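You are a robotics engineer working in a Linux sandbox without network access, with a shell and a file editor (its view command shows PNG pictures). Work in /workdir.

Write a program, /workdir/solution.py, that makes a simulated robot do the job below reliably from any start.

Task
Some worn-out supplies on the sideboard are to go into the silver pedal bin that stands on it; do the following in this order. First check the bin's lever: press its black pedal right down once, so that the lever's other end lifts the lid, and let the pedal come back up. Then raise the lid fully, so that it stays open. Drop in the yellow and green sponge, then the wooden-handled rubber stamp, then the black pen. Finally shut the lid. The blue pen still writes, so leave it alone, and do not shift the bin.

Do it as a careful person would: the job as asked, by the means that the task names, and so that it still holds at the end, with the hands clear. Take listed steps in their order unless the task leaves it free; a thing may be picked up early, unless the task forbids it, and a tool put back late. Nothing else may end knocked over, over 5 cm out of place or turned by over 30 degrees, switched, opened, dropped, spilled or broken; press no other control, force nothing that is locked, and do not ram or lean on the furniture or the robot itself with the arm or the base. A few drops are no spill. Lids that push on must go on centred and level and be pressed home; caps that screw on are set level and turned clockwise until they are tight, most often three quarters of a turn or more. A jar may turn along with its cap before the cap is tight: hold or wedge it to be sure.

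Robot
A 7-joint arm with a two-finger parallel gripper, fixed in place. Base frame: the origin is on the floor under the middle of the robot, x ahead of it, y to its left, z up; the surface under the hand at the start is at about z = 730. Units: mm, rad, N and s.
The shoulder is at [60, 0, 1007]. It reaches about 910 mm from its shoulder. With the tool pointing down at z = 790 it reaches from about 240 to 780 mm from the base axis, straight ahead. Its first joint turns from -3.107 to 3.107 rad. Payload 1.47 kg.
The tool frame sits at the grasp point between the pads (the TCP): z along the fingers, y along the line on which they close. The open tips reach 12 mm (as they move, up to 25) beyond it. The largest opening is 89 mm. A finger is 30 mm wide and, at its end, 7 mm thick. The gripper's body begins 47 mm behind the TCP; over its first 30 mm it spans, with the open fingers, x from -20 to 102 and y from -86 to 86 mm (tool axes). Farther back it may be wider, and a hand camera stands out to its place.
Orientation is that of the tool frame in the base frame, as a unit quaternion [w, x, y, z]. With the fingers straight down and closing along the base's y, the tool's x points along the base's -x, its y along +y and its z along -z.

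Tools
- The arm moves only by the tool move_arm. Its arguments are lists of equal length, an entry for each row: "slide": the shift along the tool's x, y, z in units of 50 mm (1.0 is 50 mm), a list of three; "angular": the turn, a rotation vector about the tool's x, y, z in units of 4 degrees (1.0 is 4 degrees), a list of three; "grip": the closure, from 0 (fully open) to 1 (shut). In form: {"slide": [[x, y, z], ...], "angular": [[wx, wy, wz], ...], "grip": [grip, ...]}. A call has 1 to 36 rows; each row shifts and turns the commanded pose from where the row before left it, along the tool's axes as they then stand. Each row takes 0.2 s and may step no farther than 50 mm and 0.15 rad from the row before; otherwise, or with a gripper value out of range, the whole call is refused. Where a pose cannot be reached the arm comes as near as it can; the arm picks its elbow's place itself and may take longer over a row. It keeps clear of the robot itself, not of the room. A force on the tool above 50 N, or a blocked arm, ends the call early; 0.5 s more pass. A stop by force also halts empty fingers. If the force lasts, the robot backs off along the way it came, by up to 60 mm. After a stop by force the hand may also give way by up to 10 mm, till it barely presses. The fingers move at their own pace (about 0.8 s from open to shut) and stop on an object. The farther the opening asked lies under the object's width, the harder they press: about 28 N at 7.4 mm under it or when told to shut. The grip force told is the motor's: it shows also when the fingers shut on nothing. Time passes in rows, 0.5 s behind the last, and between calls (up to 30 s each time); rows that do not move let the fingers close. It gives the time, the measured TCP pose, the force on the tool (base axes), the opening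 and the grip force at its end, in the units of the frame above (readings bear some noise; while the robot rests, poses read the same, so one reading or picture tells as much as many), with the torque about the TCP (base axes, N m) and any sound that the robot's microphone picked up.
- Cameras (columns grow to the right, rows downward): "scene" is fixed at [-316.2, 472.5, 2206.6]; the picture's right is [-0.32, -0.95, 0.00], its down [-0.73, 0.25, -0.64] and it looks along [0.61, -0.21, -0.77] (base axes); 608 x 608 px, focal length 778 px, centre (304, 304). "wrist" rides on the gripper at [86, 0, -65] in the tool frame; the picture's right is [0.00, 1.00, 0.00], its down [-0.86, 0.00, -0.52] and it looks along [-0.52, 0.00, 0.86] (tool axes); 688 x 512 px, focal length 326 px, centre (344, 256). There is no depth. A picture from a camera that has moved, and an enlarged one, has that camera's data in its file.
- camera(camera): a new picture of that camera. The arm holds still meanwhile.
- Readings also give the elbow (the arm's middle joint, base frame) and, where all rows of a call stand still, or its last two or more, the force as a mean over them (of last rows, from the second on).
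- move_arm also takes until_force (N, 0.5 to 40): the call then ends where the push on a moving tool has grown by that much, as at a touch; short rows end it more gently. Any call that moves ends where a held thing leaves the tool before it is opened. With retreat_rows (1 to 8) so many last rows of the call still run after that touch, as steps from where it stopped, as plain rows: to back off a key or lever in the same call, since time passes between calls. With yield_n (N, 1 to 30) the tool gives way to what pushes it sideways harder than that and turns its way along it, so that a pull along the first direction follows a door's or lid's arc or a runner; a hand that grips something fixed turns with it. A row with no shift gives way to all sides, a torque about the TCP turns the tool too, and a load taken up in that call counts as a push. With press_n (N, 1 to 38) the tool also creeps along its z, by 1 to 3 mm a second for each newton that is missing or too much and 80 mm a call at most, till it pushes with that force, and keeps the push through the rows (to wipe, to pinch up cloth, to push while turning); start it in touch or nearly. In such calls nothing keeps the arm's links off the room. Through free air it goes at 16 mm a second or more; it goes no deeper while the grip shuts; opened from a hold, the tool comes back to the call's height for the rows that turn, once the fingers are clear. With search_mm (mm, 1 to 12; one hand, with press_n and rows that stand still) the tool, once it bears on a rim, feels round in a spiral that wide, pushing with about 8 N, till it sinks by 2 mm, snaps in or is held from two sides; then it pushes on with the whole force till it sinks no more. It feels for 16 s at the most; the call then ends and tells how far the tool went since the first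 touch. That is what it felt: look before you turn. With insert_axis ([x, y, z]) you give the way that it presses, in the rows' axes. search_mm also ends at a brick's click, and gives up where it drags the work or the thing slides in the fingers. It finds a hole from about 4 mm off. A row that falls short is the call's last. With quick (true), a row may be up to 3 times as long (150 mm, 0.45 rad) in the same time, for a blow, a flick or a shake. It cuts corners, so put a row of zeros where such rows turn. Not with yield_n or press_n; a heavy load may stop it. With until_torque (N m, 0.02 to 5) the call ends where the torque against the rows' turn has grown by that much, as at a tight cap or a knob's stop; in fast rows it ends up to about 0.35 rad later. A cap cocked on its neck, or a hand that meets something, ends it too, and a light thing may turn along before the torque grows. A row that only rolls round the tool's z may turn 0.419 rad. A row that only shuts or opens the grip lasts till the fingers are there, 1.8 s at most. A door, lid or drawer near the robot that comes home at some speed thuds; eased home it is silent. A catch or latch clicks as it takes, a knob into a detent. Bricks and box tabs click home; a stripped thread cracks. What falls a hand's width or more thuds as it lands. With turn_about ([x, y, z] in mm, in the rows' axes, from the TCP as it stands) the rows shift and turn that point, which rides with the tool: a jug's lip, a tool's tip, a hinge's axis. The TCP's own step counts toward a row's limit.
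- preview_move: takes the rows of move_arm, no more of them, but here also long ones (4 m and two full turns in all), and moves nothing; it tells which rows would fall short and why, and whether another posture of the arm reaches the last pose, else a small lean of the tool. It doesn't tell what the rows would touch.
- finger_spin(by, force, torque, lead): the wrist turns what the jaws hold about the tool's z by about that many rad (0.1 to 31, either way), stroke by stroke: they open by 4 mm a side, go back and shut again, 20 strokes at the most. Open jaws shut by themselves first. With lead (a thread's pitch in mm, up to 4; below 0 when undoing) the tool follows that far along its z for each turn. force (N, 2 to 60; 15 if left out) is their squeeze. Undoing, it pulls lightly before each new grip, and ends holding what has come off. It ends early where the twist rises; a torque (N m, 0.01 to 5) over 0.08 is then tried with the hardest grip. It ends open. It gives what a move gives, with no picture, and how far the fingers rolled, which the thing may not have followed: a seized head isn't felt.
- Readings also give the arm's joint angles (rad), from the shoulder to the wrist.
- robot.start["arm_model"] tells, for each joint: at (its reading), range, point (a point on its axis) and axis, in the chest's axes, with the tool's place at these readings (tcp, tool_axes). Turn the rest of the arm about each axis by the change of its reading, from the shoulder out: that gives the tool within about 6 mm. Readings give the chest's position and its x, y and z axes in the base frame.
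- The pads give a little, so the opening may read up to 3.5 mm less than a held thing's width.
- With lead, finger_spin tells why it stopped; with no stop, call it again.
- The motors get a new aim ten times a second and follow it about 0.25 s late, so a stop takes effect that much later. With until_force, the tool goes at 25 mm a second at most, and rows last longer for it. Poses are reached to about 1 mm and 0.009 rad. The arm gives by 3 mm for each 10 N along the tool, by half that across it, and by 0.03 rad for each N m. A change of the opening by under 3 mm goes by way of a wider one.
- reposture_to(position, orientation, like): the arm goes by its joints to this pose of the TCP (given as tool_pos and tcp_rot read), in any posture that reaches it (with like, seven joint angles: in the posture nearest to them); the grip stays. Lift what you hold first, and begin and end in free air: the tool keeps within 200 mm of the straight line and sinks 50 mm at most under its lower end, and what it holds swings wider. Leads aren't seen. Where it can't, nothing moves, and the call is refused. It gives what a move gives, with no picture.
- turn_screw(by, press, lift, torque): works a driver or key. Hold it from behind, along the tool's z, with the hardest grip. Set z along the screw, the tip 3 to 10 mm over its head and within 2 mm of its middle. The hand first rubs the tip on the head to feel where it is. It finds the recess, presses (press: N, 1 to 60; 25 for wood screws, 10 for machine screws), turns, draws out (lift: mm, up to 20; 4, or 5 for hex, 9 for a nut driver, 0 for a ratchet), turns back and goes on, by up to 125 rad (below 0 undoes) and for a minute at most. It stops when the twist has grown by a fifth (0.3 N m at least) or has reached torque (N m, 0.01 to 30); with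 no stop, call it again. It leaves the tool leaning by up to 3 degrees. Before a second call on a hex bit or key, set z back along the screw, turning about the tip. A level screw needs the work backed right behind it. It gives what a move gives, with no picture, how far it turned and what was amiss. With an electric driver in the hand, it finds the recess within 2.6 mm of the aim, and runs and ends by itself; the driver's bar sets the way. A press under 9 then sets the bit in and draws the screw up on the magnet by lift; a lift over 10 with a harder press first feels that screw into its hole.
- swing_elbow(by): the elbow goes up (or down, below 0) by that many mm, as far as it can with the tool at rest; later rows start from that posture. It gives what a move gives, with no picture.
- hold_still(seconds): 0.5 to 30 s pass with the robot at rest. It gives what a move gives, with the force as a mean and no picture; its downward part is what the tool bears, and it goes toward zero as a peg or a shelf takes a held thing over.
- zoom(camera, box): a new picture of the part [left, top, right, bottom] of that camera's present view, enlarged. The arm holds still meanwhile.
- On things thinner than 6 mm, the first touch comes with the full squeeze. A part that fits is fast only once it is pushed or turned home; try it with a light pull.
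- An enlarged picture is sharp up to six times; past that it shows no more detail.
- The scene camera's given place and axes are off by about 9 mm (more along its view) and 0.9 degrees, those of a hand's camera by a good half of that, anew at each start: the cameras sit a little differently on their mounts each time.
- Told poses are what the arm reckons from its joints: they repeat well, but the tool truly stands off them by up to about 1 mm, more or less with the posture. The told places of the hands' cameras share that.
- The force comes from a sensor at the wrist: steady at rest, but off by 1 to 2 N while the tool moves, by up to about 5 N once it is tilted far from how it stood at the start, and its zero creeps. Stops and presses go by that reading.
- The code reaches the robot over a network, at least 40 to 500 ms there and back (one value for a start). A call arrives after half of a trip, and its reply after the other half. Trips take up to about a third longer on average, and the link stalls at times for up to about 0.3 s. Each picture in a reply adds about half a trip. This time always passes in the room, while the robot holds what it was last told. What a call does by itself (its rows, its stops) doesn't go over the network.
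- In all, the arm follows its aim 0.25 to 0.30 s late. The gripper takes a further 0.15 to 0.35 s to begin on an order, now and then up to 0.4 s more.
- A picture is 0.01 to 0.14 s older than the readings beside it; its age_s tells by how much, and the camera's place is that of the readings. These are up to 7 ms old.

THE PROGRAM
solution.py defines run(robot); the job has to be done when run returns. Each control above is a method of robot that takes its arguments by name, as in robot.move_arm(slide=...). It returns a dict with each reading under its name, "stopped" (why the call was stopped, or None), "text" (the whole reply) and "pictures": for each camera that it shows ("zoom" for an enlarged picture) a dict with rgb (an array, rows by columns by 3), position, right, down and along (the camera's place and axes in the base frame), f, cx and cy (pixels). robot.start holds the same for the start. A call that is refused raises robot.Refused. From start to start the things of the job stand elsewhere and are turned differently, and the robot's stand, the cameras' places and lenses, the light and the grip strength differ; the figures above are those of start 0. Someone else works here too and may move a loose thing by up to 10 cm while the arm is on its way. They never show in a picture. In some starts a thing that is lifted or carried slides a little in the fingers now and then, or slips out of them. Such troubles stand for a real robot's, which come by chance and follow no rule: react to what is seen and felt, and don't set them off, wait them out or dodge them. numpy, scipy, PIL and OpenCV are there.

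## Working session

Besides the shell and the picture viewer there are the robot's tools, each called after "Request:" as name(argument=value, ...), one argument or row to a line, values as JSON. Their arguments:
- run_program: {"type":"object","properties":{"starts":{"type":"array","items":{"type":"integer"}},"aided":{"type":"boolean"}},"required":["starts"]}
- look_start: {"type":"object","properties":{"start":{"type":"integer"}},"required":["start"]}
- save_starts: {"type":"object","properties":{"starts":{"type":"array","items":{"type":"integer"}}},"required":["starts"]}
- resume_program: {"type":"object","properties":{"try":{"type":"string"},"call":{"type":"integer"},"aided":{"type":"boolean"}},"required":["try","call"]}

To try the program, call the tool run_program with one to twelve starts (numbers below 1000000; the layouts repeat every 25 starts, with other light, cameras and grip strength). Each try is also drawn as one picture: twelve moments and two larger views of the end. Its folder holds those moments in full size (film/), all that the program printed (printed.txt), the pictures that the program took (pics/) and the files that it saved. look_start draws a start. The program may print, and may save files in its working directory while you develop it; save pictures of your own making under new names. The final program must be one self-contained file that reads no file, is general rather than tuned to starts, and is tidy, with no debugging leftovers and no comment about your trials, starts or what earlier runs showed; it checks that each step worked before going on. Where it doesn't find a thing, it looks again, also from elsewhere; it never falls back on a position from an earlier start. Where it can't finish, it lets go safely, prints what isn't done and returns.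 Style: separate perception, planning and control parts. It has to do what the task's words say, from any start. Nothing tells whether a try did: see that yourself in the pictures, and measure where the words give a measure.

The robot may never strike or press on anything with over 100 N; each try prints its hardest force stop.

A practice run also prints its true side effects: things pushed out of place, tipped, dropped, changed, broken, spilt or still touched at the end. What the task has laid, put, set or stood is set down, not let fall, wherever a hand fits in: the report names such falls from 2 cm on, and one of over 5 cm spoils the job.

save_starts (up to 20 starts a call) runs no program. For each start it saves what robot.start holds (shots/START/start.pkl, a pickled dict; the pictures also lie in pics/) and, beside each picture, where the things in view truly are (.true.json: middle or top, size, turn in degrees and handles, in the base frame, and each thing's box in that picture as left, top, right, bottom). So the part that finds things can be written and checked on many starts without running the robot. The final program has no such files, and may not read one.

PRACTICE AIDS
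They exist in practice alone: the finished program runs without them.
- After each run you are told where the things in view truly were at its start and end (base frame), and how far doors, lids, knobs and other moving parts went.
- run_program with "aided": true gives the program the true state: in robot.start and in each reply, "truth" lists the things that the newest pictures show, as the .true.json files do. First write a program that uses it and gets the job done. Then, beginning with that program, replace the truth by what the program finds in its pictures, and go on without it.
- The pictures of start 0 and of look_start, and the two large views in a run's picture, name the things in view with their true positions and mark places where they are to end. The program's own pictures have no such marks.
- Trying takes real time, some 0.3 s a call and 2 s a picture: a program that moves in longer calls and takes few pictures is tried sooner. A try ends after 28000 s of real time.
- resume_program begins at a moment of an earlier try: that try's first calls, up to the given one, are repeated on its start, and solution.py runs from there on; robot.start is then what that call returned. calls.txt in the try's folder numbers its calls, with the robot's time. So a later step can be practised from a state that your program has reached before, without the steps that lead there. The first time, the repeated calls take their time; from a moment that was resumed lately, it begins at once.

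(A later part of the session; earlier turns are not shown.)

```bash
cd /workdir; ls; wc -l src/*.py; cat src/a_common.py
```

```text
cal.py
cal2.py
col.py
data.py
ex1.py
ex2.py
ex3.py
ex4.py
fake.py
fit.py
geo.py
kin0.py
lib0.py
mos.py
my
old
ov.py
pics
pk.py
runs
shots
show.py
solution.py
src
start0
t1.py
t2.py
t3.py
t4.py
  204 src/a_common.py
  440 src/b_perception.py
  499 src/c_planning.py
   87 src/d_control.py
  318 src/e_job.py
 1548 total
"""Pedal bin job: try the pedal, raise the lid, drop in sponge, stamp and black pen, shut the lid.

The parts, in this order: shapes and frames, perception, planning, control, the job.
Units are mm, rad, N and s. Places are in the robot's base frame unless said otherwise.
"""
import itertools
from dataclasses import dataclass, field, replace
from functools import partial

import cv2
import numpy as np
from scipy import ndimage, optimize
from scipy.spatial.transform import Rotation

# ======================================================================================
# Shapes and frames
# ======================================================================================

UP = np.array([0.0, 0.0, 1.0])
TABLE_Z = 730.0

# The bin, in its own frame: origin under its middle, x towards the pedal, z up.
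BIN_RADIUS, BIN_HEIGHT = 123.0, 346.0
FOOT_BAND_TOP, RIM_BAND_BOTTOM = 27.5, 338.0      # the black bands round its foot and its rim
PEDAL_NEAR, PEDAL_FAR, PEDAL_HALF_WIDTH = 123.0, 175.0, 47.0
PEDAL_BOTTOM, PEDAL_TOP = 36.0, 43.0
PEDAL_TRAVEL = 27.0
HINGE = np.array([-125.0, 0.0, 346.5])
ROOM_BEHIND_BIN = 196.0       # a bin stands with its back to the wall: nothing goes farther back

# The lid, in its own frame: origin on the hinge, x towards the tab, z out of its top.
LID_OPEN = np.radians(94.0)
LID_UNDERSIDE, LID_EDGE_TOP, LID_DOME_TOP = -2.0, 12.0, 34.0
TAB_NEAR, TAB_FAR, TAB_HALF_WIDTH = 248.0, 272.5, 35.5
TAB_BOTTOM, TAB_TOP = 1.0, 6.0

# The hand, in the tool frame.
FULL_OPENING = 88.7
FINGER_HALF_WIDTH, FINGER_THICKNESS = 15.0, 7.0
CAMERA_PLACE = np.array([86.0, 0.0, -65.0])
CAMERA_AXES = Rotation.from_euler("zy", [90.0, -31.1], degrees=True).as_matrix()    # right, down, along


class JobFailed(Exception):
    """A step could not be done or confirmed."""


def unit(vector):
    vector = np.asarray(vector, float)
    return vector / np.linalg.norm(vector, axis=-1, keepdims=True)


def heading(angle):
    return np.array([np.cos(angle), np.sin(angle), 0.0])


def turn(rotation_vector):
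    return Rotation.from_rotvec(rotation_vector).as_matrix()


def turn_between(first, second):
    """Rotation vector, in the axes of `first`, that turns it into `second`."""
    return Rotation.from_matrix(first.T @ second).as_rotvec()


def tool_axes(pointing, closing):
    """Tool orientation whose fingers point along `pointing` and close as near to `closing` as can be."""
    z = unit(pointing)
    y = unit(closing - z * (closing @ z))
    return np.column_stack([np.cross(y, z), y, z])


def tip_reach(opening):
    """How far the fingertips stand beyond the TCP: they ride on 55 mm parallel links."""
    return np.sqrt(55.0 ** 2 - (opening / 2 - 8.9) ** 2) - 30.0


LONGEST_REACH = tip_reach(17.8)


@dataclass(frozen=True)
class Pose:
    place: np.ndarray
    axes: np.ndarray

    def to_base(self, points):
        return np.asarray(points, float) @ self.axes.T + self.place

    def to_local(self, points):
        return (np.asarray(points, float) - self.place) @ self.axes

    def shifted(self, shift):
        return Pose(self.place + shift, self.axes)

    def backed_off(self, distance):
        return self.shifted(-distance * self.axes[:, 2])


@dataclass(frozen=True)
class Bin:
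    x: float
    y: float
    yaw: float
    lid: float = 0.0

    @property
    def frame(self):
        return Pose(np.array([self.x, self.y, TABLE_Z]), turn(UP * self.yaw))

    @property
    def front(self):
        return heading(self.yaw)

    @property
    def mouth(self):
        return np.array([self.x, self.y, TABLE_Z + BIN_HEIGHT])

    def lid_frame(self, angle=None):
        angle = self.lid if angle is None else angle
        return Pose(self.frame.to_base(HINGE), self.frame.axes @ turn([0.0, -angle, 0.0]))


@dataclass(frozen=True)
class Rest:
    """One way in which a thing can lie, in a frame on the table under the spot where it is gripped."""
    parts: tuple          # the corner points of each convex part
    grip_height: float    # of the spot over the table
    grip_depth: float     # how far the fingertips go past the spot, if the table lets them
    grip_width: float     # along the frame's y, on which the fingers close
    any_way_round: bool = False

    @property
    def thin(self):
        return self.grip_width < 20


@dataclass(frozen=True)
class Item:
    name: str
    rest: Rest
    x: float
    y: float
    yaw: float
    match: float = 1.0

    @property
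    def frame(self):
        return Pose(np.array([self.x, self.y, TABLE_Z]), turn(UP * self.yaw))

    @property
    def points(self):
        return self.frame.to_base(np.vstack(self.rest.parts))

    def as_corrected_by(self, other):
        """This item at the place of a later sighting of it; None if that is more than a small correction."""
        turned = (other.yaw - self.yaw + np.pi / 2) % np.pi - np.pi / 2
        if other.rest is not self.rest or np.hypot(other.x - self.x, other.y - self.y) > 20 or abs(turned) > 0.2:
            return None
        return replace(other, yaw=self.yaw + turned)


def box_corners(low, high):
    return np.array(list(itertools.product(*zip(low, high))), float)


def ring(radius, height, count=12):
    angles = np.linspace(0, 2 * np.pi, count, endpoint=False)
    return np.column_stack([radius * np.cos(angles), radius * np.sin(angles), np.full(count, height)])


def sponge_rests():
    def rest(length, width, height):
        block = box_corners([-length / 2, -width / 2, 0], [length / 2, width / 2, height])
        return Rest((block,), height - 16.0, 11.0, width)
    return rest(90, 60, 32), rest(90, 32, 60), rest(60, 32, 90)


def stamp_rests():
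    knob_height, knob_radius = 62.0, 15.0
    foot = box_corners([-30, -15, 1], [30, 15, 16])
    neck = np.vstack([ring(7, 16), ring(6, 36)])
    knob = np.vstack([ring(6, 36)] + [ring(knob_radius * np.cos(a), knob_height + knob_radius * np.sin(a))
                                      for a in np.radians([-25, 0, 25, 50, 75])])

    def lying(tipping):
        parts = [(part - [0, 0, knob_height]) @ tipping.T for part in (foot, neck, knob)]
        lift = -np.vstack(parts)[:, 2].min()
        return Rest(tuple(part + [0, 0, lift] for part in parts), lift, 14.0, 2 * knob_radius)

    standing = Rest((foot, neck, knob), knob_height, 22.0, 2 * knob_radius, any_way_round=True)
    on_long_side = lying(turn([0, np.pi / 2, 0]) @ turn([0, 0, np.pi / 2]))
    on_short_side = lying(turn([0, np.radians(107), 0]))
    return standing, on_long_side, on_short_side


def pen_rests():
    barrel = np.vstack([ring(radius, along, 8) for radius, along in ((1, -66), (5, -56), (5, 56), (1, 66))])
    return (Rest((barrel[:, [2, 0, 1]] + [0, 0, 5],), 5.0, 5.0, 10.0),)


SPONGE, STAMP, PEN = "sponge", "rubber stamp", "black pen"
RESTS = {SPONGE: sponge_rests(), STAMP: stamp_rests(), PEN: pen_rests()}
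```

```bash
cd /workdir; cat src/e_job.py
```

```text
# ======================================================================================
# The job
# ======================================================================================

TRIES = 8
TOUCH_FORCE, BUMP_FORCE = 4.0, 8.0
LID_TOLERANCE = np.radians(3.5)


class Job:
    """The steps of the job. Each looks before it acts and checks its outcome, or raises JobFailed."""

    def __init__(self, robot):
        self.arm = Arm(robot)
        self.start_pose = self.arm.pose
        self.eyes = Eyes(self.arm.look())
        self.planner = Planner(Kinematics(robot.start), self.start_pose.place)
        self.bin = None
        self.items = {}             # those on the table, as last seen
        self.to_go = list(RESTS)    # the names of those not yet in the bin
        self.clear_spots = []
        self.taken_from = None      # the grip pose of what is in the hand
        self.load = None

    def steps(self):
        return [("find the bin", self.find_bin), ("try the pedal", self.try_pedal),
                ("raise the lid", partial(self.move_lid, LID_OPEN)),
                *[(f"drop in the {name}", partial(self.throw_away, name)) for name in RESTS],
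                ("shut the lid", partial(self.move_lid, 0.0))]

    # ---- Getting about ----

    def room(self, without=None):
        return Room(self.bin, [item for name, item in self.items.items() if name != without], self.clear_spots)

    def plan(self, options, room):
        """The best option that the robot agrees it can follow from where it is, or None."""
        arm = self.arm
        opening = arm.width if arm.holds_something else arm.opening
        for plan in self.planner.rank(arm.joints, arm.aim, opening, options, room, self.load)[:8]:
            if arm.can_follow(plan.route + [pose for stroke in plan.strokes for pose in stroke.poses]):
                return plan
        return None

    def travel(self, plan):
        """Follow a plan's route. Tells whether the hand got there."""
        return self.arm.move(plan.route, TRAVEL_STEP if self.load is None else CARRY_STEP) is None

    def go_home(self):
        plan = self.plan(home_options(self.start_pose.place), self.room())
        return plan is not None and self.travel(plan)

    def go(self, options, room):
        """Go to where the best option begins, if need be from a fresh posture. Gives it, or None if stopped."""
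        plan = self.plan(options, room)
        if plan is None and self.go_home():
            self.arm.reposture(*self.planner.neutral())
            plan = self.plan(options, room)
        if plan is None and self.load is not None and not self.arm.holds_something:
            return None
        if plan is None:
            raise JobFailed("the arm finds no free way there")
        return plan if self.travel(plan) else None

    def views(self, looks):
        """The views from those of the looks that the arm can get to."""
        for look in looks:
            plan = self.plan(look_options(*look), self.room())
            if plan is not None:
                self.travel(plan)
                yield self.arm.look()

    # ---- Finding things ----

    def find_bin(self):
        """Find the bin in a view of either camera, and make sure of it from before its pedal."""
        for view in self.first_views():
            guess = self.eyes.search_bin(view)
            if guess is None:
                continue
            self.bin = replace(guess, lid=self.bin.lid if self.bin else 0.0)
            if np.linalg.norm(self.arm.pose.place - self.start_pose.place) < 10:
                self.arm.reposture(*self.planner.neutral())
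            for close_view in self.views(bin_looks(self.bin)):
                found = self.eyes.search_bin(close_view)
                found = found and self.eyes.confirm_bin(close_view, replace(found, lid=self.bin.lid))
                if found:
                    self.bin = found
                    self.note_items(close_view)
                    return
        raise JobFailed("the bin is not to be seen")

    def first_views(self):
        yield self.arm.look()
        yield self.arm.look("scene")
        if self.bin is None or self.go_home():
            self.arm.reposture(self.start_pose, self.arm.robot.start["joint angles"])
            for pose in sweep_poses(self.start_pose):
                self.arm.move([pose], CARRY_STEP)
                yield self.arm.look()

    def bin_in_place(self, with_pedal=True):
        """Check the bin's place with a fresh view. If it is no longer there, find it again and say no."""
        found = self.eyes.confirm_bin(self.arm.look(), self.bin, with_pedal)
        if found is None:
            self.find_bin()
            return False
        self.bin = found
        return True

    def see_lid(self):
        """Find out how the lid stands: from here, else from elsewhere."""
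        for view in itertools.chain([self.arm.look()], self.views(lid_looks(self.bin))):
            angle = self.eyes.lid_angle(view, self.bin)
            if angle is not None:
                self.bin = replace(self.bin, lid=min(angle, LID_OPEN))
                return
        raise JobFailed("the lid is not to be seen")

    def note_items(self, view):
        """Note where the view shows items that are still to go. Gives their names."""
        seen = {name: self.eyes.find_item(view, self.bin, name, self.items.get(name)) for name in self.to_go}
        seen = {name: item for name, item in seen.items() if item is not None}
        self.items.update(seen)
        self.clear_spots += [item.frame.place for item in seen.values()]
        return list(seen)

    def search(self, name):
        """Look for an item from here, from over its last place and all round the bin. Tells whether it is found."""
        self.arm.set_opening(FULL_OPENING)
        spot = self.items[name].frame.place if name in self.items else None
        views = itertools.chain([self.arm.look()], self.views(search_looks(self.bin, spot)))
        return any(name in self.note_items(view) for view in views)

    # ---- The pedal ----

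    def try_pedal(self):
        arm = self.arm
        axes, start = self.touch_pedal()
        top = arm.pose.place[2]
        arm.move([arm.aim.shifted(-17 * UP)], 2.5, until_force=20.0, loaded=True)
        for _ in range(3):
            at_stop = arm.move([arm.aim.shifted(-20 * UP)], FEEL_STEP, until_force=5.0, loaded=True)
            travel = top - arm.pose.place[2]
            if travel > PEDAL_TRAVEL - 3:
                break
        lid_stayed_down = self.eyes.mouth_looks_shut(arm.look("scene"), self.bin)
        arm.move([pedal_pose(self.bin, axes, -10.0)], FEEL_STEP, loaded=True)
        arm.move([pedal_pose(self.bin, axes, 2.0)], FEEL_STEP / 4, loaded=True)
        arm.move([start], NEAR_STEP)
        if not at_stop or not PEDAL_TRAVEL - 3 < travel < PEDAL_TRAVEL + 8:
            raise JobFailed(f"the pedal was not felt at its stop, after {travel:.0f} mm")
        if lid_stayed_down:
            print("The pedal went right down, but the scene camera did not show the lid rising.")
        self.bin_in_place()

    def touch_pedal(self):
        """Set the shut fingers on the pedal's tread. Gives the tool's axes and the pose to go back to."""
        arm = self.arm
        for _ in range(TRIES):
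            arm.set_opening(0.0)
            plan = self.go(pedal_options(self.bin), replace(self.room(), pedal_top=PEDAL_TOP - PEDAL_TRAVEL))
            if plan is None or not self.bin_in_place():
                continue
            over, on, under = (pedal_pose(self.bin, plan.choice, height) for height in (12.0, 0.0, -9.0))
            if not arm.move([over], LID_STEP, until_force=BUMP_FORCE):
                touched = arm.move([under], FEEL_STEP, until_force=TOUCH_FORCE)
                if touched and abs(arm.pose.place[2] - on.place[2]) < 5:
                    return plan.choice, plan.start
            arm.move([plan.start], NEAR_STEP)
        raise JobFailed("the fingers do not meet the pedal")

    # ---- The lid ----

    def move_lid(self, goal):
        for _ in range(TRIES):
            self.arm.set_opening(LID_OPENING)
            plan = self.go(lid_options(self.bin, goal), self.room())
            if plan is None or not self.lid_in_place():
                continue
            self.swing_lid(lid_option(self.bin, plan.choice, goal))
            self.bin = replace(self.bin, lid=LID_OPEN if goal or self.arm.pose.place[2] > TRAVEL_HEIGHT else 0.0)
            self.see_lid()
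            if abs(self.bin.lid - goal) < LID_TOLERANCE:
                return
        raise JobFailed(f"the lid stands at {np.degrees(self.bin.lid):.0f} degrees")

    def lid_in_place(self):
        """Whether the tab is where the hand is about to go."""
        if self.bin.lid == 0:
            return self.bin_in_place(with_pedal=False)
        pose, angle = self.arm.aim, self.bin.lid
        self.see_lid()
        return self.arm.aim is pose and abs(self.bin.lid - angle) < LID_SLACK

    def swing_lid(self, option):
        """Follow the lid's strokes. At a bump, leave the lid where it rests by itself and come out."""
        arm = self.arm
        entry, *strokes = option.strokes
        if arm.move(entry.poses, entry.step, until_force=BUMP_FORCE):
            arm.move([option.start], NEAR_STEP)
        elif any(arm.move(stroke.poses, stroke.step, until_force=BUMP_FORCE) for stroke in strokes):
            for stroke in lid_release(self.bin, option.choice, lid_angle_at(self.bin, option.choice, arm.pose)):
                arm.move(stroke.poses, stroke.step, until_force=2 * BUMP_FORCE)

    # ---- The items ----

    def throw_away(self, name):
        known, lost_at_mouth = name in self.items, False
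        for _ in range(TRIES):
            if not known and not self.search(name):
                if not lost_at_mouth:
                    break
                print(f"The {name} slipped out over the bin and is not on the table: it is taken to be in the bin.")
                return self.strike_off(name)
            known = self.pick_up(name)
            if self.load is not None:
                if self.drop_in(name):
                    return self.strike_off(name)
                known = False
                lost_at_mouth = np.linalg.norm((self.arm.pose.place - self.bin.mouth)[:2]) < BIN_RADIUS + 60
        raise JobFailed(f"the {name} is not to be found, or does not stay in the hand")

    def strike_off(self, name):
        self.to_go.remove(name)
        self.items.pop(name)

    def pick_up(self, name):
        """One try at taking an item, which sets `load` if it works. Tells whether the item's place is still known."""
        arm, item = self.arm, self.items[name]
        arm.set_opening(FULL_OPENING)
        plan = self.go(grip_options(item), self.room(name))
        if plan is None or name not in self.note_items(arm.look()):
            return False
        item = item.as_corrected_by(self.items[name])
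        plan = item and self.plan([grip_option(item, plan.choice)], self.room(name))
        if plan is None:
            return True
        arm.set_opening(plan.strokes[0].opening)
        if self.reach_for(item, plan) and self.eyes.still_there(arm.look(), item):
            grip = arm.pose
            arm.set_opening(0.0)
            if 3 < arm.width < item.rest.grip_width + 8:
                self.taken_from, self.load = grip, load_balls(item, grip)
            else:
                arm.set_opening(plan.strokes[0].opening)
        arm.move([plan.start], NEAR_STEP)
        if not arm.holds_something:
            self.load = None
        return False

    def reach_for(self, item, plan):
        """Go down round an item. For a thin one the fingertips feel for the table. Tells whether they got there."""
        arm, pose = self.arm, plan.strokes[0].poses[0]
        growth = LONGEST_REACH - tip_reach(arm.opening)       # of the fingers as they shut
        if arm.move([plan.start, pose.backed_off(12)], LID_STEP, until_force=TOUCH_FORCE):
            return False
        touched = arm.move([pose.backed_off(-growth - 9 if item.rest.thin else 0)], FEEL_STEP, until_force=TOUCH_FORCE)
        if touched and pose.to_local(arm.pose.place)[2] < -3:
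            return False
        if touched:
            arm.move([arm.aim.backed_off(growth + 0.5)], FEEL_STEP)
        return True

    def drop_in(self, name):
        """Carry what is in the hand into the bin's mouth and let it go. Tells whether it was held till then."""
        arm = self.arm
        width = self.items[name].rest.grip_width
        plan = self.go(drop_options(self.bin, self.load, width), self.room(name))
        if plan is not None and arm.holds_something and not self.eyes.mouth_looks_shut(arm.look(), self.bin):
            stroke = plan.strokes[0]
            inside = not arm.move(stroke.poses[:1], LID_STEP, until_force=BUMP_FORCE) and arm.holds_something
            if inside:
                arm.set_opening(stroke.opening)
            arm.move([plan.start], NEAR_STEP)
            arm.set_opening(0.0)
            if inside and not arm.holds_something:
                self.load = None
                return True
        if arm.holds_something:
            self.put_back(name)
            self.find_bin()
            self.see_lid()
            if self.bin.lid < LID_OPEN - LID_TOLERANCE:
                self.move_lid(LID_OPEN)
        self.load = None
        return False

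    def put_back(self, name):
        """Set what is in the hand down where it was taken from."""
        arm, start = self.arm, self.taken_from.backed_off(LOOK_HEIGHT)
        if self.go([Option(start)], self.room(name)):
            arm.move([self.taken_from], LID_STEP, until_force=TOUCH_FORCE)
            arm.set_opening(min(FULL_OPENING, self.items[name].rest.grip_width + 28))
            self.load = None
            arm.move([start], NEAR_STEP)

    def withdraw(self):
        """End with the hand empty and clear of everything."""
        if self.arm.holds_something:
            self.put_back(self.to_go[0])
        if self.bin is not None:
            self.go_home()


def run(robot):
    job = Job(robot)
    steps = job.steps()
    try:
        while steps:
            steps[0][1]()
            steps.pop(0)
    except (JobFailed, robot.Refused) as trouble:
        print(f"Stopped: {trouble}. Not done: {', '.join(name for name, _ in steps)}.")
    try:
        job.withdraw()
    except (JobFailed, robot.Refused) as trouble:
        print(f"The hand could not withdraw: {trouble}.")
```

```bash
cd /workdir; cat src/d_control.py
```

```text
# ======================================================================================
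# Control
# ======================================================================================

ROWS_PER_CALL = 36


class Arm:
    """Turns poses into rows, and keeps track of the pose that the robot was last told."""

    def __init__(self, robot):
        self.robot = robot
        self.reading = robot.start
        self.aim = self.pose
        self.opening = FULL_OPENING

    @property
    def pose(self):
        w, x, y, z = self.reading["tcp_rot"]
        return Pose(np.array(self.reading["tool_pos"], float), Rotation.from_quat([x, y, z, w]).as_matrix())

    @property
    def joints(self):
        return np.array(self.reading["joint angles"], float)

    @property
    def width(self):
        return self.reading["width"]

    @property
    def holds_something(self):
        return self.opening == 0 and self.width > 3

    def look(self, camera="wrist"):
        picture = self.robot.camera(camera=camera)["pictures"][camera]
        return View.of(picture, self.width if camera == "wrist" else None)

    def can_follow(self, poses):
        """Asks the robot whether it can go through the poses, which also covers keeping clear of itself."""
        picks = np.unique(np.linspace(0, len(poses) - 1, ROWS_PER_CALL).round().astype(int))
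        try:
            reply = self.robot.preview_move(**self._rows([poses[index] for index in picks]))
        except self.robot.Refused:
            return False
        return "would fall short" not in reply

    def move(self, poses, step, until_force=None, loaded=False):
        """Go through the poses. Gives None on arrival, else why the arm stopped.

        With `loaded`, the tool bears on something, so it may rightly stand off its aim.
        """
        guard = {} if until_force is None else {"until_force": until_force}
        dense = subdivide(self.aim, poses, step, min(0.14, step / 150))
        for first in range(0, len(dense), ROWS_PER_CALL):
            part = dense[first:first + ROWS_PER_CALL]
            self.reading = self.robot.move_arm(**self._rows(part), **guard)
            self.aim = part[-1]
            miss = np.linalg.norm(self.pose.place - self.aim.place)
            twist = np.linalg.norm(turn_between(self.aim.axes, self.pose.axes))
            stopped = self.reading["stopped"]
            if stopped or (not loaded and (miss > 3 or twist > 0.015)):
                self.aim = self.pose
            if stopped or (not loaded and (miss > 12 or twist > 0.06)):
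                return stopped or "the arm fell short"
        return None

    def set_opening(self, opening):
        if opening != self.opening:
            self.opening = opening
            self.reading = self.robot.move_arm(**self._rows([self.aim]))

    def reposture(self, pose, joints):
        x, y, z, w = Rotation.from_matrix(pose.axes).as_quat().tolist()
        try:
            self.reading = self.robot.reposture_to(
                position=pose.place.tolist(), orientation=[w, x, y, z], like=joints.tolist())
        except self.robot.Refused:
            return
        self.aim = self.pose

    def _rows(self, poses):
        pairs = list(zip([self.aim] + poses[:-1], poses))
        return {"slide": [(before.to_local(after.place) / 50).tolist() for before, after in pairs],
                "angular": [(np.degrees(turn_between(before.axes, after.axes)) / 4).tolist() for before, after in pairs],
                "grip": [float(np.clip(1 - self.opening / FULL_OPENING, 0, 1))] * len(poses)}
```

```bash
cd /workdir; cat src/c_planning.py
```

```text
# ======================================================================================
# Planning
# ======================================================================================

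NEUTRAL_JOINTS = np.array([0.0, -0.5, 0.0, 1.7, 0.0, 1.9, 0.0])
LEAST_CLEARANCE, AMPLE_CLEARANCE = 4.0, 45.0
BATCH = 36                    # of options that are weighed at a time
CLUTTER_HEIGHT = 110.0        # reckoned with wherever the table is not known to be clear
TRAVEL_HEIGHT = TABLE_Z + BIN_HEIGHT + 110.0
LOOK_HEIGHT = 85.0            # of the hand over a grip, for the last look
TIP_GAP = 1.5                 # between the fingertips and the table
LID_OPENING = 46.0            # of the fingers while they have the lid's tab between them
TRAVEL_STEP, CARRY_STEP, NEAR_STEP, LID_STEP, FEEL_STEP = 36.0, 24.0, 14.0, 5.0, 1.5      # mm in a row of 0.2 s

# Balls round the hand, as x, y, z, radius in the tool frame.
HAND_BALLS = np.array([
    [0, 0, -250, 42], [0, 0, -210, 44], [0, 0, -170, 42], [0, 15, -125, 38], [0, -15, -125, 38],
    [0, 25, -85, 34], [0, -25, -85, 34], [92, 0, -70, 22], [60, 0, -100, 14], [-48, 0, -105, 26]], float)


@dataclass
class Stroke:
    """Straight moves through some poses. With `touching`, the fingers are meant to meet something."""
    poses: list
    opening: float = FULL_OPENING
    touching: bool = False
    step: float = NEAR_STEP


@dataclass
class Option:
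    """One way to do a step: where it begins, the strokes from there, and how much it is disliked."""
    start: Pose
    strokes: list = field(default_factory=list)
    dislike: float = 0.0
    choice: object = None
    route: list = None


def subdivide(start, poses, step, angle_step):
    """The poses along straight moves from `start` through `poses`, no farther apart than the steps."""
    dense = []
    for goal in poses:
        shift, rotation = goal.place - start.place, turn_between(start.axes, goal.axes)
        count = max(1, int(np.ceil(max(np.linalg.norm(shift) / step, np.linalg.norm(rotation) / angle_step))))
        shares = np.arange(1, count + 1)[:, None] / count
        dense += map(Pose, start.place + shares * shift, start.axes @ turn(shares * rotation))
        start = goal
    return dense


class Kinematics:
    """The arm's geometry, for many postures at once."""

    def __init__(self, start):
        model, chest = start["arm_model"], np.array(start["chest position"], float)
        self.zero = np.array(model["at"], float)
        self.limits = np.array(model["range"], float)
        self.points = np.array(model["point"], float) + chest
        self.axes = unit(model["axis"])
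        self.tcp = np.array(model["tcp"], float) + chest
        self.tool = Rotation.from_matrix(np.array(model["tool_axes"], float).T).as_matrix()
        self.shoulder = self.points[1]

    def forward(self, joints):
        """TCP, tool axes, and a point on and the direction of each joint's axis."""
        rotation, shift = np.tile(np.eye(3), (len(joints), 1, 1)), np.zeros((len(joints), 3))
        points, axes = [], []
        for index, (point, axis) in enumerate(zip(self.points, self.axes)):
            points.append(rotation @ point + shift)
            axes.append(rotation @ axis)
            rotation = rotation @ turn(np.outer(joints[:, index] - self.zero[index], axis))
            shift = points[-1] - rotation @ point
        return rotation @ self.tcp + shift, rotation @ self.tool, np.stack(points, 1), np.stack(axes, 1)

    def follow(self, joints, place, axes, rounds=3):
        """Move to a pose as the arm does, by the least joint motion. Gives the joints and the miss in mm."""
        for _ in range(rounds):
            tcp, tool, points, joint_axes = self.forward(joints)
            twist = 0.5 * np.cross(tool, axes, axis=1).sum(2)
            error = np.hstack([(place - tcp) / 1000, twist])
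            jacobian = np.concatenate([np.cross(joint_axes, tcp[:, None] - points) / 1000, joint_axes], 2)
            gram = jacobian.transpose(0, 2, 1) @ jacobian + 1e-5 * np.eye(6)
            joints = joints + np.clip((jacobian @ np.linalg.solve(gram, error[..., None]))[..., 0], -0.5, 0.5)
        return joints, np.linalg.norm(error * [1000, 1000, 1000, 250, 250, 250], axis=1)

    def arm_balls(self, joints):
        """Balls round the elbow, the forearm and the wrist, as (postures, balls, 4)."""
        _, _, points, axes = self.forward(joints)
        elbow, wrist, forearm, bend = points[:, 3], points[:, 5], axes[:, 4], axes[:, 5]
        balls = [(elbow - 60 * axes[:, 3], 58), (elbow + 60 * axes[:, 3], 58), (wrist + 10 * bend, 44),
                 (wrist - 60 * bend, 42), (wrist - 70 * forearm - 60 * bend, 36)]
        balls += [(wrist - back * forearm, 52) for back in (130, 190, 250, 310)]
        return np.stack([np.column_stack([centre, np.full(len(centre), radius)]) for centre, radius in balls], 1)


def linkage_balls(opening):
    """Balls round the fingers' links, then the six round the fingers, as (openings, balls, 4)."""
    half, reach, one = opening / 2, tip_reach(opening), np.ones_like(opening)
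    sides = (1, -1)
    links = [[0 * one, side * (44 + 0.55 * half), -66 * one, 20 * one] for side in sides]
    links += [[0 * one, side * (half + 16), reach - 52, 19 * one] for side in sides]
    fingers = [[0 * one, side * (half + 3), reach - 28, 15 * one] for side in sides]
    fingers += [[x * one, side * (half + 3), reach - 7, 8 * one] for side in sides for x in (-9, 9)]
    return np.array(links + fingers).transpose(2, 0, 1)


def box_distance(points, low, high):
    outside = np.maximum(np.asarray(low) - points, points - np.asarray(high))
    return np.linalg.norm(np.maximum(outside, 0), axis=-1) + np.minimum(outside.max(-1), 0)


def cylinder_distance(points, radius, bottom, top, bore=None):
    """Distance from an upright cylinder round the origin, or from a tube if it has a bore."""
    section = np.stack([np.hypot(points[..., 0], points[..., 1]), points[..., 2]], -1)
    return box_distance(section, [-radius if bore is None else bore, bottom], [radius, top])


@dataclass
class Room:
    """What the arm has to keep clear of."""
    bin: Bin
    items: list = field(default_factory=list)
    clear_spots: list = field(default_factory=list)
    pedal_top: float = PEDAL_TOP

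    def distance(self, points, hollow=False):
        """From the bin, its lid and the items. `hollow` lets the hand into the open bin."""
        local, on_lid = self.bin.frame.to_local(points), self.bin.lid_frame().to_local(points)
        on_disc = on_lid + [HINGE[0], 0, 0]
        distances = [
            cylinder_distance(local, BIN_RADIUS + 2, -100, BIN_HEIGHT, BIN_RADIUS - 12 if hollow else None),
            box_distance(local, [0, -PEDAL_HALF_WIDTH, -100], [PEDAL_FAR, PEDAL_HALF_WIDTH, self.pedal_top]),
            cylinder_distance(on_disc, BIN_RADIUS + 1, LID_UNDERSIDE, LID_EDGE_TOP),
            cylinder_distance(on_disc, BIN_RADIUS - 30, LID_UNDERSIDE, LID_DOME_TOP),
            box_distance(on_lid, [TAB_NEAR, -TAB_HALF_WIDTH, TAB_BOTTOM], [TAB_FAR, TAB_HALF_WIDTH, TAB_TOP])]
        for item in self.items:
            corners = np.vstack(item.rest.parts)
            distances.append(box_distance(item.frame.to_local(points), corners.min(0), corners.max(0)))
        return np.min(distances, 0)

    def wall_distance(self, points):
        return self.bin.frame.to_local(points)[..., 0] + ROOM_BEHIND_BIN

    def clutter_distance(self, points):
        """From whatever may stand beside the stretch of table that the job's things lie on."""
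        across = self.bin.frame.to_local(points)[..., 1]
        known = [-BIN_RADIUS, BIN_RADIUS] + [self.bin.frame.to_local(spot)[1] for spot in self.clear_spots]
        inside = np.minimum(across - min(known), max(known) - across) + 120.0
        above = points[..., 2] - TABLE_Z - CLUTTER_HEIGHT
        return np.hypot(np.maximum(inside, 0), np.maximum(above, 0)) + np.minimum(np.maximum(inside, above), 0)


def crowding(clearance):
    """Cost of passing near something, infinite where it is too near."""
    shortfall = np.clip(1 - clearance / AMPLE_CLEARANCE, 0, None)
    return np.where(clearance < LEAST_CLEARANCE, np.inf, 20 * shortfall ** 2)


class Planner:
    """Picks, among the options for a step, the one that the arm can do with most room to spare."""

    def __init__(self, kinematics, home):
        self.kinematics = kinematics
        self.home = home

    def rank(self, joints, pose, opening, options, room, load=None):
        """The options that can be done, best first, each with a route from `pose`. `load` are balls in the hand."""
        tracks = self._stack([self._track(option.start, [Stroke([option.start], opening)] + option.strokes)
                              for option in options])
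        rough = self._hand_cost(tracks, room, load) + self._reach_cost(tracks) + [option.dislike for option in options]
        order = np.argsort(rough)[:min(8 * BATCH, np.isfinite(rough).sum())]
        plans = []
        for first in range(0, len(order), BATCH):
            if plans and plans[0].dislike < rough[order[first]] + 5:
                break
            batch = [replace(options[index], route=route) for index in order[first:first + BATCH]
                     for route in self._routes(pose, options[index].start, room)]
            plans = sorted(plans + self._weigh(joints, pose, opening, batch, room, load), key=lambda plan: plan.dislike)
        return plans

    def neutral(self):
        """A pose at the home place, and joints for it that are far from all their limits."""
        outward = unit((self.home - self.kinematics.shoulder) * [1, 1, 0])
        joints = NEUTRAL_JOINTS + np.arctan2(outward[1], outward[0]) * np.eye(7)[0]
        return Pose(self.home, tool_axes(-UP, np.cross(outward, UP))), joints

    def _weigh(self, joints, pose, opening, plans, room, load):
        """The plans that can be done, with all their costs. Loads are carried the short way, over the table."""
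        tracks = self._stack([self._track(pose, [Stroke(plan.route, opening)] + plan.strokes) for plan in plans])
        lengths = np.linalg.norm(np.diff(tracks[0][..., :2], axis=1), axis=2).sum(1)
        costs = self._hand_cost(tracks, room, load) + [plan.dislike for plan in plans]
        costs += lengths * (0.001 if load is None else 0.02)
        fit = np.flatnonzero(np.isfinite(costs))
        if len(fit):
            costs[fit] += self._arm_cost(joints, [values[fit] for values in tracks], room)
        return [replace(plan, dislike=cost) for plan, cost in zip(plans, costs) if np.isfinite(cost)]

    def _routes(self, start, goal, room):
        """Ways from one pose to another: straight, over the top, round the front, by the home place."""
        top = max(start.place[2], goal.place[2], TRAVEL_HEIGHT)
        before_bin = room.bin.frame.to_base([BIN_RADIUS + 170, 0, 0])
        before_bin[2] = max(start.place[2], goal.place[2])
        over = [np.append(pose.place[:2], top) for pose in (start, goal)]
        swing = np.cross(start.axes[:, 2], goal.axes[:, 2])
        swing *= np.arctan2(np.linalg.norm(swing), start.axes[:, 2] @ goal.axes[:, 2]) / (np.linalg.norm(swing) + 1e-12)
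        roll = turn_between(turn(swing) @ start.axes, goal.axes)[2]
        rolls = [roll] if abs(roll) < 1.0 else [roll, roll - np.sign(roll) * 2 * np.pi]
        for vias, roll in itertools.product(([], over, [before_bin], [self.home]), rolls):
            corners = np.array([start.place, *vias, goal.place])
            lengths = np.cumsum(np.append(0, np.linalg.norm(np.diff(corners, axis=0), axis=1) + 1e-3))
            shares = np.union1d(lengths / lengths[-1], np.linspace(0, 1, 2 + int(abs(roll) * 1.5)))[1:, None]
            places = np.column_stack([np.interp(shares[:, 0] * lengths[-1], lengths, axis) for axis in corners.T])
            yield list(map(Pose, places, turn(shares * swing) @ start.axes @ turn(shares * roll * UP)))

    @staticmethod
    def _track(pose, strokes):
        samples = []
        for stroke in strokes:
            samples += [(sample.place, sample.axes, stroke.opening, stroke.touching)
                        for sample in subdivide(pose, stroke.poses, 30.0, 0.2)]
            pose = stroke.poses[-1]
        return samples

    @staticmethod
    def _stack(tracks):
        length = max(map(len, tracks))
        padded = [track + track[-1:] * (length - len(track)) for track in tracks]
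        return [np.array([[sample[part] for sample in track] for track in padded]) for part in range(4)]

    def _reach_cost(self, tracks):
        """Rough cost of stretching the arm out or folding it up, from where the wrist has to be."""
        places, axes, _, _ = tracks
        to_wrist = places - 247 * axes[..., 2] - self.kinematics.shoulder
        along = np.sum(to_wrist * axes[..., 2], -1)
        aside = np.sqrt(np.maximum(np.sum(to_wrist ** 2, -1) - along ** 2, 0))
        stretch, fold = np.hypot(along, aside - 76).max(1), np.hypot(along, aside).min(1)
        cost = np.clip((stretch - 590) / 25, 0, None) ** 2 + np.clip((260 - fold) / 30, 0, None) ** 2
        return np.where(stretch > 648, np.inf, cost)

    def _hand_cost(self, tracks, room, load):
        places, axes, openings, touching = tracks
        links = linkage_balls(openings.ravel()).reshape(*openings.shape, -1, 4)
        rigid = HAND_BALLS if load is None else np.vstack([load, HAND_BALLS])
        balls = np.concatenate([np.broadcast_to(rigid, (*openings.shape, *rigid.shape)), links], 2)
        centres = places[:, :, None] + balls[..., :3] @ axes.transpose(0, 1, 3, 2)
        radii = balls[..., 3]
        in_bin = touching[..., None] & (load is not None)
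        things = np.where(in_bin, room.distance(centres, hollow=True), room.distance(centres)) - radii
        table = centres[..., 2] - TABLE_Z - radii
        base = np.linalg.norm((centres - self.kinematics.shoulder) * [1, 1, 0], axis=-1) - 90 - radii
        base = np.where(centres[..., 2] < self.kinematics.shoulder[2] + 200, base, np.inf)
        clearance = np.minimum(np.minimum(things, table + 10), base)
        if load is None:
            clearance[..., -6:] = np.where(touching[..., None], np.inf, clearance[..., -6:])
        clearance = np.minimum(clearance, room.wall_distance(centres) - radii + 10)
        clutter = np.clip(1 - (room.clutter_distance(centres) - radii) / 20, 0, 3).max((1, 2))
        nearest = clearance.min(2)
        return crowding(nearest.min(1)) + crowding(nearest).mean(1) + 3 * clutter

    def _arm_cost(self, joints, tracks, room):
        places, axes, _, _ = tracks
        joints = np.tile(joints, (len(places), 1))
        low, high = self.kinematics.limits.T
        travel, jerk, miss = np.zeros((3, len(places)))
        margin, clearance = np.full((2, len(places)), np.inf)
        for index in range(places.shape[1]):
            before = joints
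            joints, missed = self.kinematics.follow(joints, places[:, index], axes[:, index])
            moved = np.abs(joints - before)
            travel, jerk, miss = travel + moved.sum(1), np.maximum(jerk, moved.max(1)), np.maximum(miss, missed)
            margin = np.minimum(margin, np.minimum(joints - low, high - joints).min(1))
            balls = self.kinematics.arm_balls(joints)
            centres = balls[..., :3]
            distance = np.min([room.distance(centres), room.wall_distance(centres), room.clutter_distance(centres)], 0)
            clearance = np.minimum(clearance, (distance - balls[..., 3]).min(1))
        awkward = np.abs(joints - NEUTRAL_JOINTS)[:, [2, 4]].sum(1)
        cost = (crowding(clearance - 5) + 0.12 * travel + 0.5 * awkward + 20 * np.clip(jerk - 0.3, 0, None)
                + 8 * np.clip(1 - margin / 0.35, 0, None) ** 2)
        return np.where((miss > 1.5) | (margin < 0.04), np.inf, cost)


def leanings(direction, angles, count):
    """Directions that lean from `direction` by the given degrees, to `count` sides; with the lean in degrees."""
    across = unit(np.cross(direction, [0.31, 0.95, 0.0]))
    for angle in angles:
        for side in np.linspace(0, 2 * np.pi, count if angle else 1, endpoint=False):
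            yield turn(turn(direction * side) @ across * np.radians(angle)) @ direction, angle


def look_options(target, direction, distance, leans=(0, 15, 30)):
    """Poses in which the hand's camera has `target` in the middle of its picture."""
    options = []
    for view, lean in leanings(unit(direction), leans, 6):
        for roll in np.linspace(0, 2 * np.pi, 8, endpoint=False):
            axes = tool_axes(view, np.array([0.31, 0.95, 0.0])) @ turn(UP * roll) @ CAMERA_AXES.T
            pose = Pose(target - view * distance - axes @ CAMERA_PLACE, axes)
            options.append(Option(pose, dislike=lean / 6 + 2 * (1 + axes[2, 2])))
    return options


def looks_round(bin_, looks):
    """Looks, each a target, a direction and a distance, from the bin's frame into the base frame."""
    return [(bin_.frame.to_base(target), bin_.frame.axes @ direction, distance) for target, direction, distance in looks]


def bin_looks(bin_):
    """Looks that show the pedal, both bands and the table beside the bin."""
    return looks_round(bin_, [((130, 0, 200), (-0.8, side, -1), 400) for side in (0, 0.5, -0.5)])


def lid_looks(bin_):
    """Looks that show the mouth, and then also the place where a raised lid's tab stands."""
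    return looks_round(bin_, [((40, 0, BIN_HEIGHT - 30), (-0.8, 0, -1), 350)]
                       + [((-70, 0, BIN_HEIGHT + 130), (-1, side, -0.4), 350) for side in (-0.5, 0.5)])


def search_looks(bin_, spot=None):
    """Looks that cover the table round the bin, beginning over `spot`."""
    looks = looks_round(bin_, [
        ((130, 0, 150), (-0.8, 0, -1), 420), ((90, 210, 0), (-0.3, -0.1, -1), 400), ((90, -230, 0), (-0.3, 0.1, -1), 400),
        ((-90, 200, 0), (-0.4, -0.3, -1), 380), ((-90, -230, 0), (-0.8, 0, -1), 420), ((200, 0, 0), (-0.6, 0, -1), 300)])
    return looks if spot is None else [(spot, -0.3 * bin_.front - UP, 300)] + looks


def home_options(home):
    return [Option(Pose(home, tool_axes(-UP, heading(yaw)))) for yaw in np.radians(np.arange(0, 360, 45))]


def sweep_poses(pose):
    """A pose swung round the robot's own axis, to look for the bin when nothing is known of it."""
    swings = [turn(UP * angle) for angle in np.radians([20, 40, 20, 0, -20, -40, -20, 0])]
    return [Pose(swing @ pose.place, swing @ pose.axes) for swing in swings]


def pedal_pose(bin_, axes, height):
    """The pose with the shut fingers' lowest edge `height` over the pedal's tread."""
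    corners = box_corners([-FINGER_HALF_WIDTH, -7, tip_reach(0.0)], [FINGER_HALF_WIDTH, 7, tip_reach(0.0)]) @ axes.T
    lowest = corners[np.argsort(corners[:, 2])[:4]].mean(0)
    lowest[2] = corners[:, 2].min()
    return Pose(bin_.frame.to_base([PEDAL_FAR - 17, 0, PEDAL_TOP + height]) - lowest, axes)


def pedal_option(bin_, axes, dislike=0.0):
    over, down = pedal_pose(bin_, axes, 12.0), pedal_pose(bin_, axes, -PEDAL_TRAVEL)
    start = over.backed_off(LOOK_HEIGHT)
    return Option(start, [Stroke([over, down, over, start], 0.0, touching=True)], dislike, axes)


def pedal_options(bin_):
    """The hand leans back from the bin, which stands right behind the pedal."""
    options = []
    for lean, swing, roll in itertools.product((20, 27, 34), (-25, 0, 25), (0, 90, 180, 270)):
        away = heading(bin_.yaw + np.radians(swing))
        pointing = -UP * np.cos(np.radians(lean)) - away * np.sin(np.radians(lean))
        axes = tool_axes(pointing, away) @ turn(UP * np.radians(roll))
        options.append(pedal_option(bin_, axes, lean / 10 + abs(swing) / 25))
    return options


@dataclass(frozen=True)
class LidHold:
    """How the open fingers keep the lid's tab loosely between them all along its arc.

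    `around` is how far to the tab's side the hand stands, and `under` how far it comes from beneath the
    lid, each in degrees with the lid shut and with it open. `flip` puts the camera on the other side.
    """
    around: tuple
    under: tuple
    flip: int

    def pose(self, bin_, angle):
        """The pose in which the lower finger bears the lid at `angle`."""
        share = np.clip(angle / LID_OPEN, 0, 1)
        around, under = (np.radians(np.interp(share, [0, 1], ends)) for ends in (self.around, self.under))
        inward = -heading(around)
        pointing = inward * np.cos(under) + UP * np.sin(under)
        upper = tool_axes(pointing, UP)[:, 1]
        tip = np.array([TAB_FAR - 12 + 6 * np.sin(around) ** 4, (TAB_HALF_WIDTH - 13) * np.sin(around), TAB_BOTTOM])
        tip += inward * LID_OPENING * max(np.sin(under), 0) + UP * 13 * min(np.tan(under), 0)
        tcp = tip + upper * LID_OPENING / 2 - pointing * tip_reach(LID_OPENING)
        lid = bin_.lid_frame(angle)
        return Pose(lid.to_base(tcp), lid.axes @ tool_axes(pointing, self.flip * UP))


LID_SLACK = np.radians(2.2)       # the lower finger keeps this far from the lid on its way in and out
LID_STAYS = np.radians(85.0)      # from here on the lid stands by itself
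LID_EASING = np.radians(6.0)      # the last of its way down, which is taken slowly
LID_STANDOFF = 70.0


def lid_arc(bin_, hold, first, last):
    count = 2 + int(abs(last - first) / np.radians(5))
    return [hold.pose(bin_, angle) for angle in np.linspace(first, last, count)]


def lid_release(bin_, hold, angle):
    """Strokes that free the hand from the lid at `angle`. A lid that would fall is eased down first."""
    strokes = []
    if angle < LID_STAYS:
        easing = min(angle, LID_EASING)
        strokes = [Stroke(lid_arc(bin_, hold, angle, easing), LID_OPENING, True, LID_STEP),
                   Stroke(lid_arc(bin_, hold, easing, -LID_SLACK), LID_OPENING, True, FEEL_STEP)]
    free = hold.pose(bin_, -LID_SLACK if strokes else angle - LID_SLACK)
    return strokes + [Stroke([free, free.backed_off(LID_STANDOFF)], LID_OPENING, True, LID_STEP)]


def lid_angle_at(bin_, hold, pose):
    """The lid's angle at which a hold has the hand nearest to `pose`."""
    return min(np.linspace(0, LID_OPEN, 95), key=lambda angle: np.linalg.norm(hold.pose(bin_, angle).place - pose.place))


def lid_option(bin_, hold, goal, dislike=0.0):
    """Go in at the tab, take the lid from where it is to `goal`, and come out."""
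    last = max(goal - np.radians(0.5), LID_EASING)
    arc = lid_arc(bin_, hold, bin_.lid - LID_SLACK, last)
    strokes = [Stroke(poses, LID_OPENING, True, LID_STEP) for poses in (arc[:1], arc[1:])]
    return Option(arc[0].backed_off(LID_STANDOFF), strokes + lid_release(bin_, hold, last), dislike, hold)


def lid_options(bin_, goal):
    options = []
    for side, flip in itertools.product((1, -1), (1, -1)):
        for shut_around, open_around, shut_under, open_under in itertools.product(
                (0, 20, 40), (30, 60, 90, 105), (-10, -25), (35, 45)):
            hold = LidHold((side * shut_around, side * open_around), (shut_under, open_under), flip)
            options.append(lid_option(bin_, hold, goal, shut_around / 30 + (open_under - 35) / 20))
    return options


@dataclass(frozen=True)
class Grip:
    """How the hand stands to an item, in degrees: turned about the vertical, then leaning about its y and x.

    `along` is how far from the item's spot it takes hold, in mm along the item.
    """
    yaw: float
    lean_y: float
    lean_x: float
    along: float = 0.0

    def opening(self, item):
        askew = 0.0 if item.rest.any_way_round else abs(np.tan(np.radians(self.yaw)))
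        return min(FULL_OPENING, item.rest.grip_width + 28.0 + 2 * FINGER_HALF_WIDTH * askew)

    def pose(self, item):
        """The pose for gripping, with the fingertips no lower than just over the table, also once they shut."""
        yaw, lean_y, lean_x = np.radians([self.yaw, self.lean_y, self.lean_x])
        axes = tool_axes(-UP, heading(item.yaw + yaw + np.pi / 2)) @ turn([0, lean_y, 0]) @ turn([lean_x, 0, 0])
        half, reach = self.opening(item) / 2 + 5, LONGEST_REACH
        spot = item.frame.to_base([self.along, 0, item.rest.grip_height])
        pose = Pose(spot, axes).backed_off(reach - item.rest.grip_depth)
        tips = pose.to_base(box_corners([-FINGER_HALF_WIDTH, -half, reach], [FINGER_HALF_WIDTH, half, reach]))
        return pose.backed_off(max(0.0, TABLE_Z + TIP_GAP - tips[:, 2].min()) / -axes[2, 2])


def grip_option(item, grip, dislike=0.0):
    pose = grip.pose(item)
    start = pose.backed_off(LOOK_HEIGHT)
    return Option(start, [Stroke([pose, start], grip.opening(item), touching=True)], dislike, grip)


def grip_options(item):
    """Thin things need both fingertips near the table, so the hand hardly leans across them.

    They may lie askew between the fingers, which turn them straight as they shut.
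    """
    if item.rest.any_way_round:
        yaws, askews, alongs, leans_x, lean_x_scale = range(0, 360, 30), (0,), (0,), (0, -15, 15, -28, 28), 12
    elif item.rest.thin:
        yaws, askews, alongs, leans_x, lean_x_scale = (0, 180), range(-45, 46, 15), (0, -25, 25), (0, -5, 5, -10, 10), 3
    else:
        yaws, askews, alongs, leans_x, lean_x_scale = (0, 180), (0, -12, 12), (0,), range(-24, 25, 8), 7
    return [grip_option(item, Grip(yaw + askew, lean_y, lean_x, along),
                        (askew / 15) ** 2 + (along / 15) ** 2 + (lean_y / 17) ** 2 + (lean_x / lean_x_scale) ** 2)
            for yaw, askew, along, lean_y, lean_x in itertools.product(yaws, askews, alongs, range(-48, 49, 12), leans_x)]


def load_balls(item, grip):
    """Balls round a held item, in the tool frame."""
    points = grip.to_local(item.points)
    return np.column_stack([points, np.full(len(points), 4.0)])[::max(1, len(points) // 16)]


def drop_option(bin_, axes, load, opening, dislike=0.0):
    """Lower the held thing into the middle of the bin's mouth, and come back up."""
    held = load[:, :3] @ axes.T
    middle = (held.min(0) + held.max(0)) / 2
    inside = Pose(bin_.mouth + 8 * bin_.front - middle * [1, 1, 0] - 10 * UP, axes)
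    start = inside.shifted(UP * (55 - held[:, 2].min()))
    return Option(start, [Stroke([inside, start], opening + 25, touching=True)], dislike, axes)


def drop_options(bin_, load, opening):
    return [drop_option(bin_, tool_axes(pointing, heading(yaw)), load, opening, lean / 12)
            for pointing, lean in leanings(-UP, (0, 14, 28, 42), 8)
            for yaw in bin_.yaw + np.linspace(0, 2 * np.pi, 8, endpoint=False)]
```

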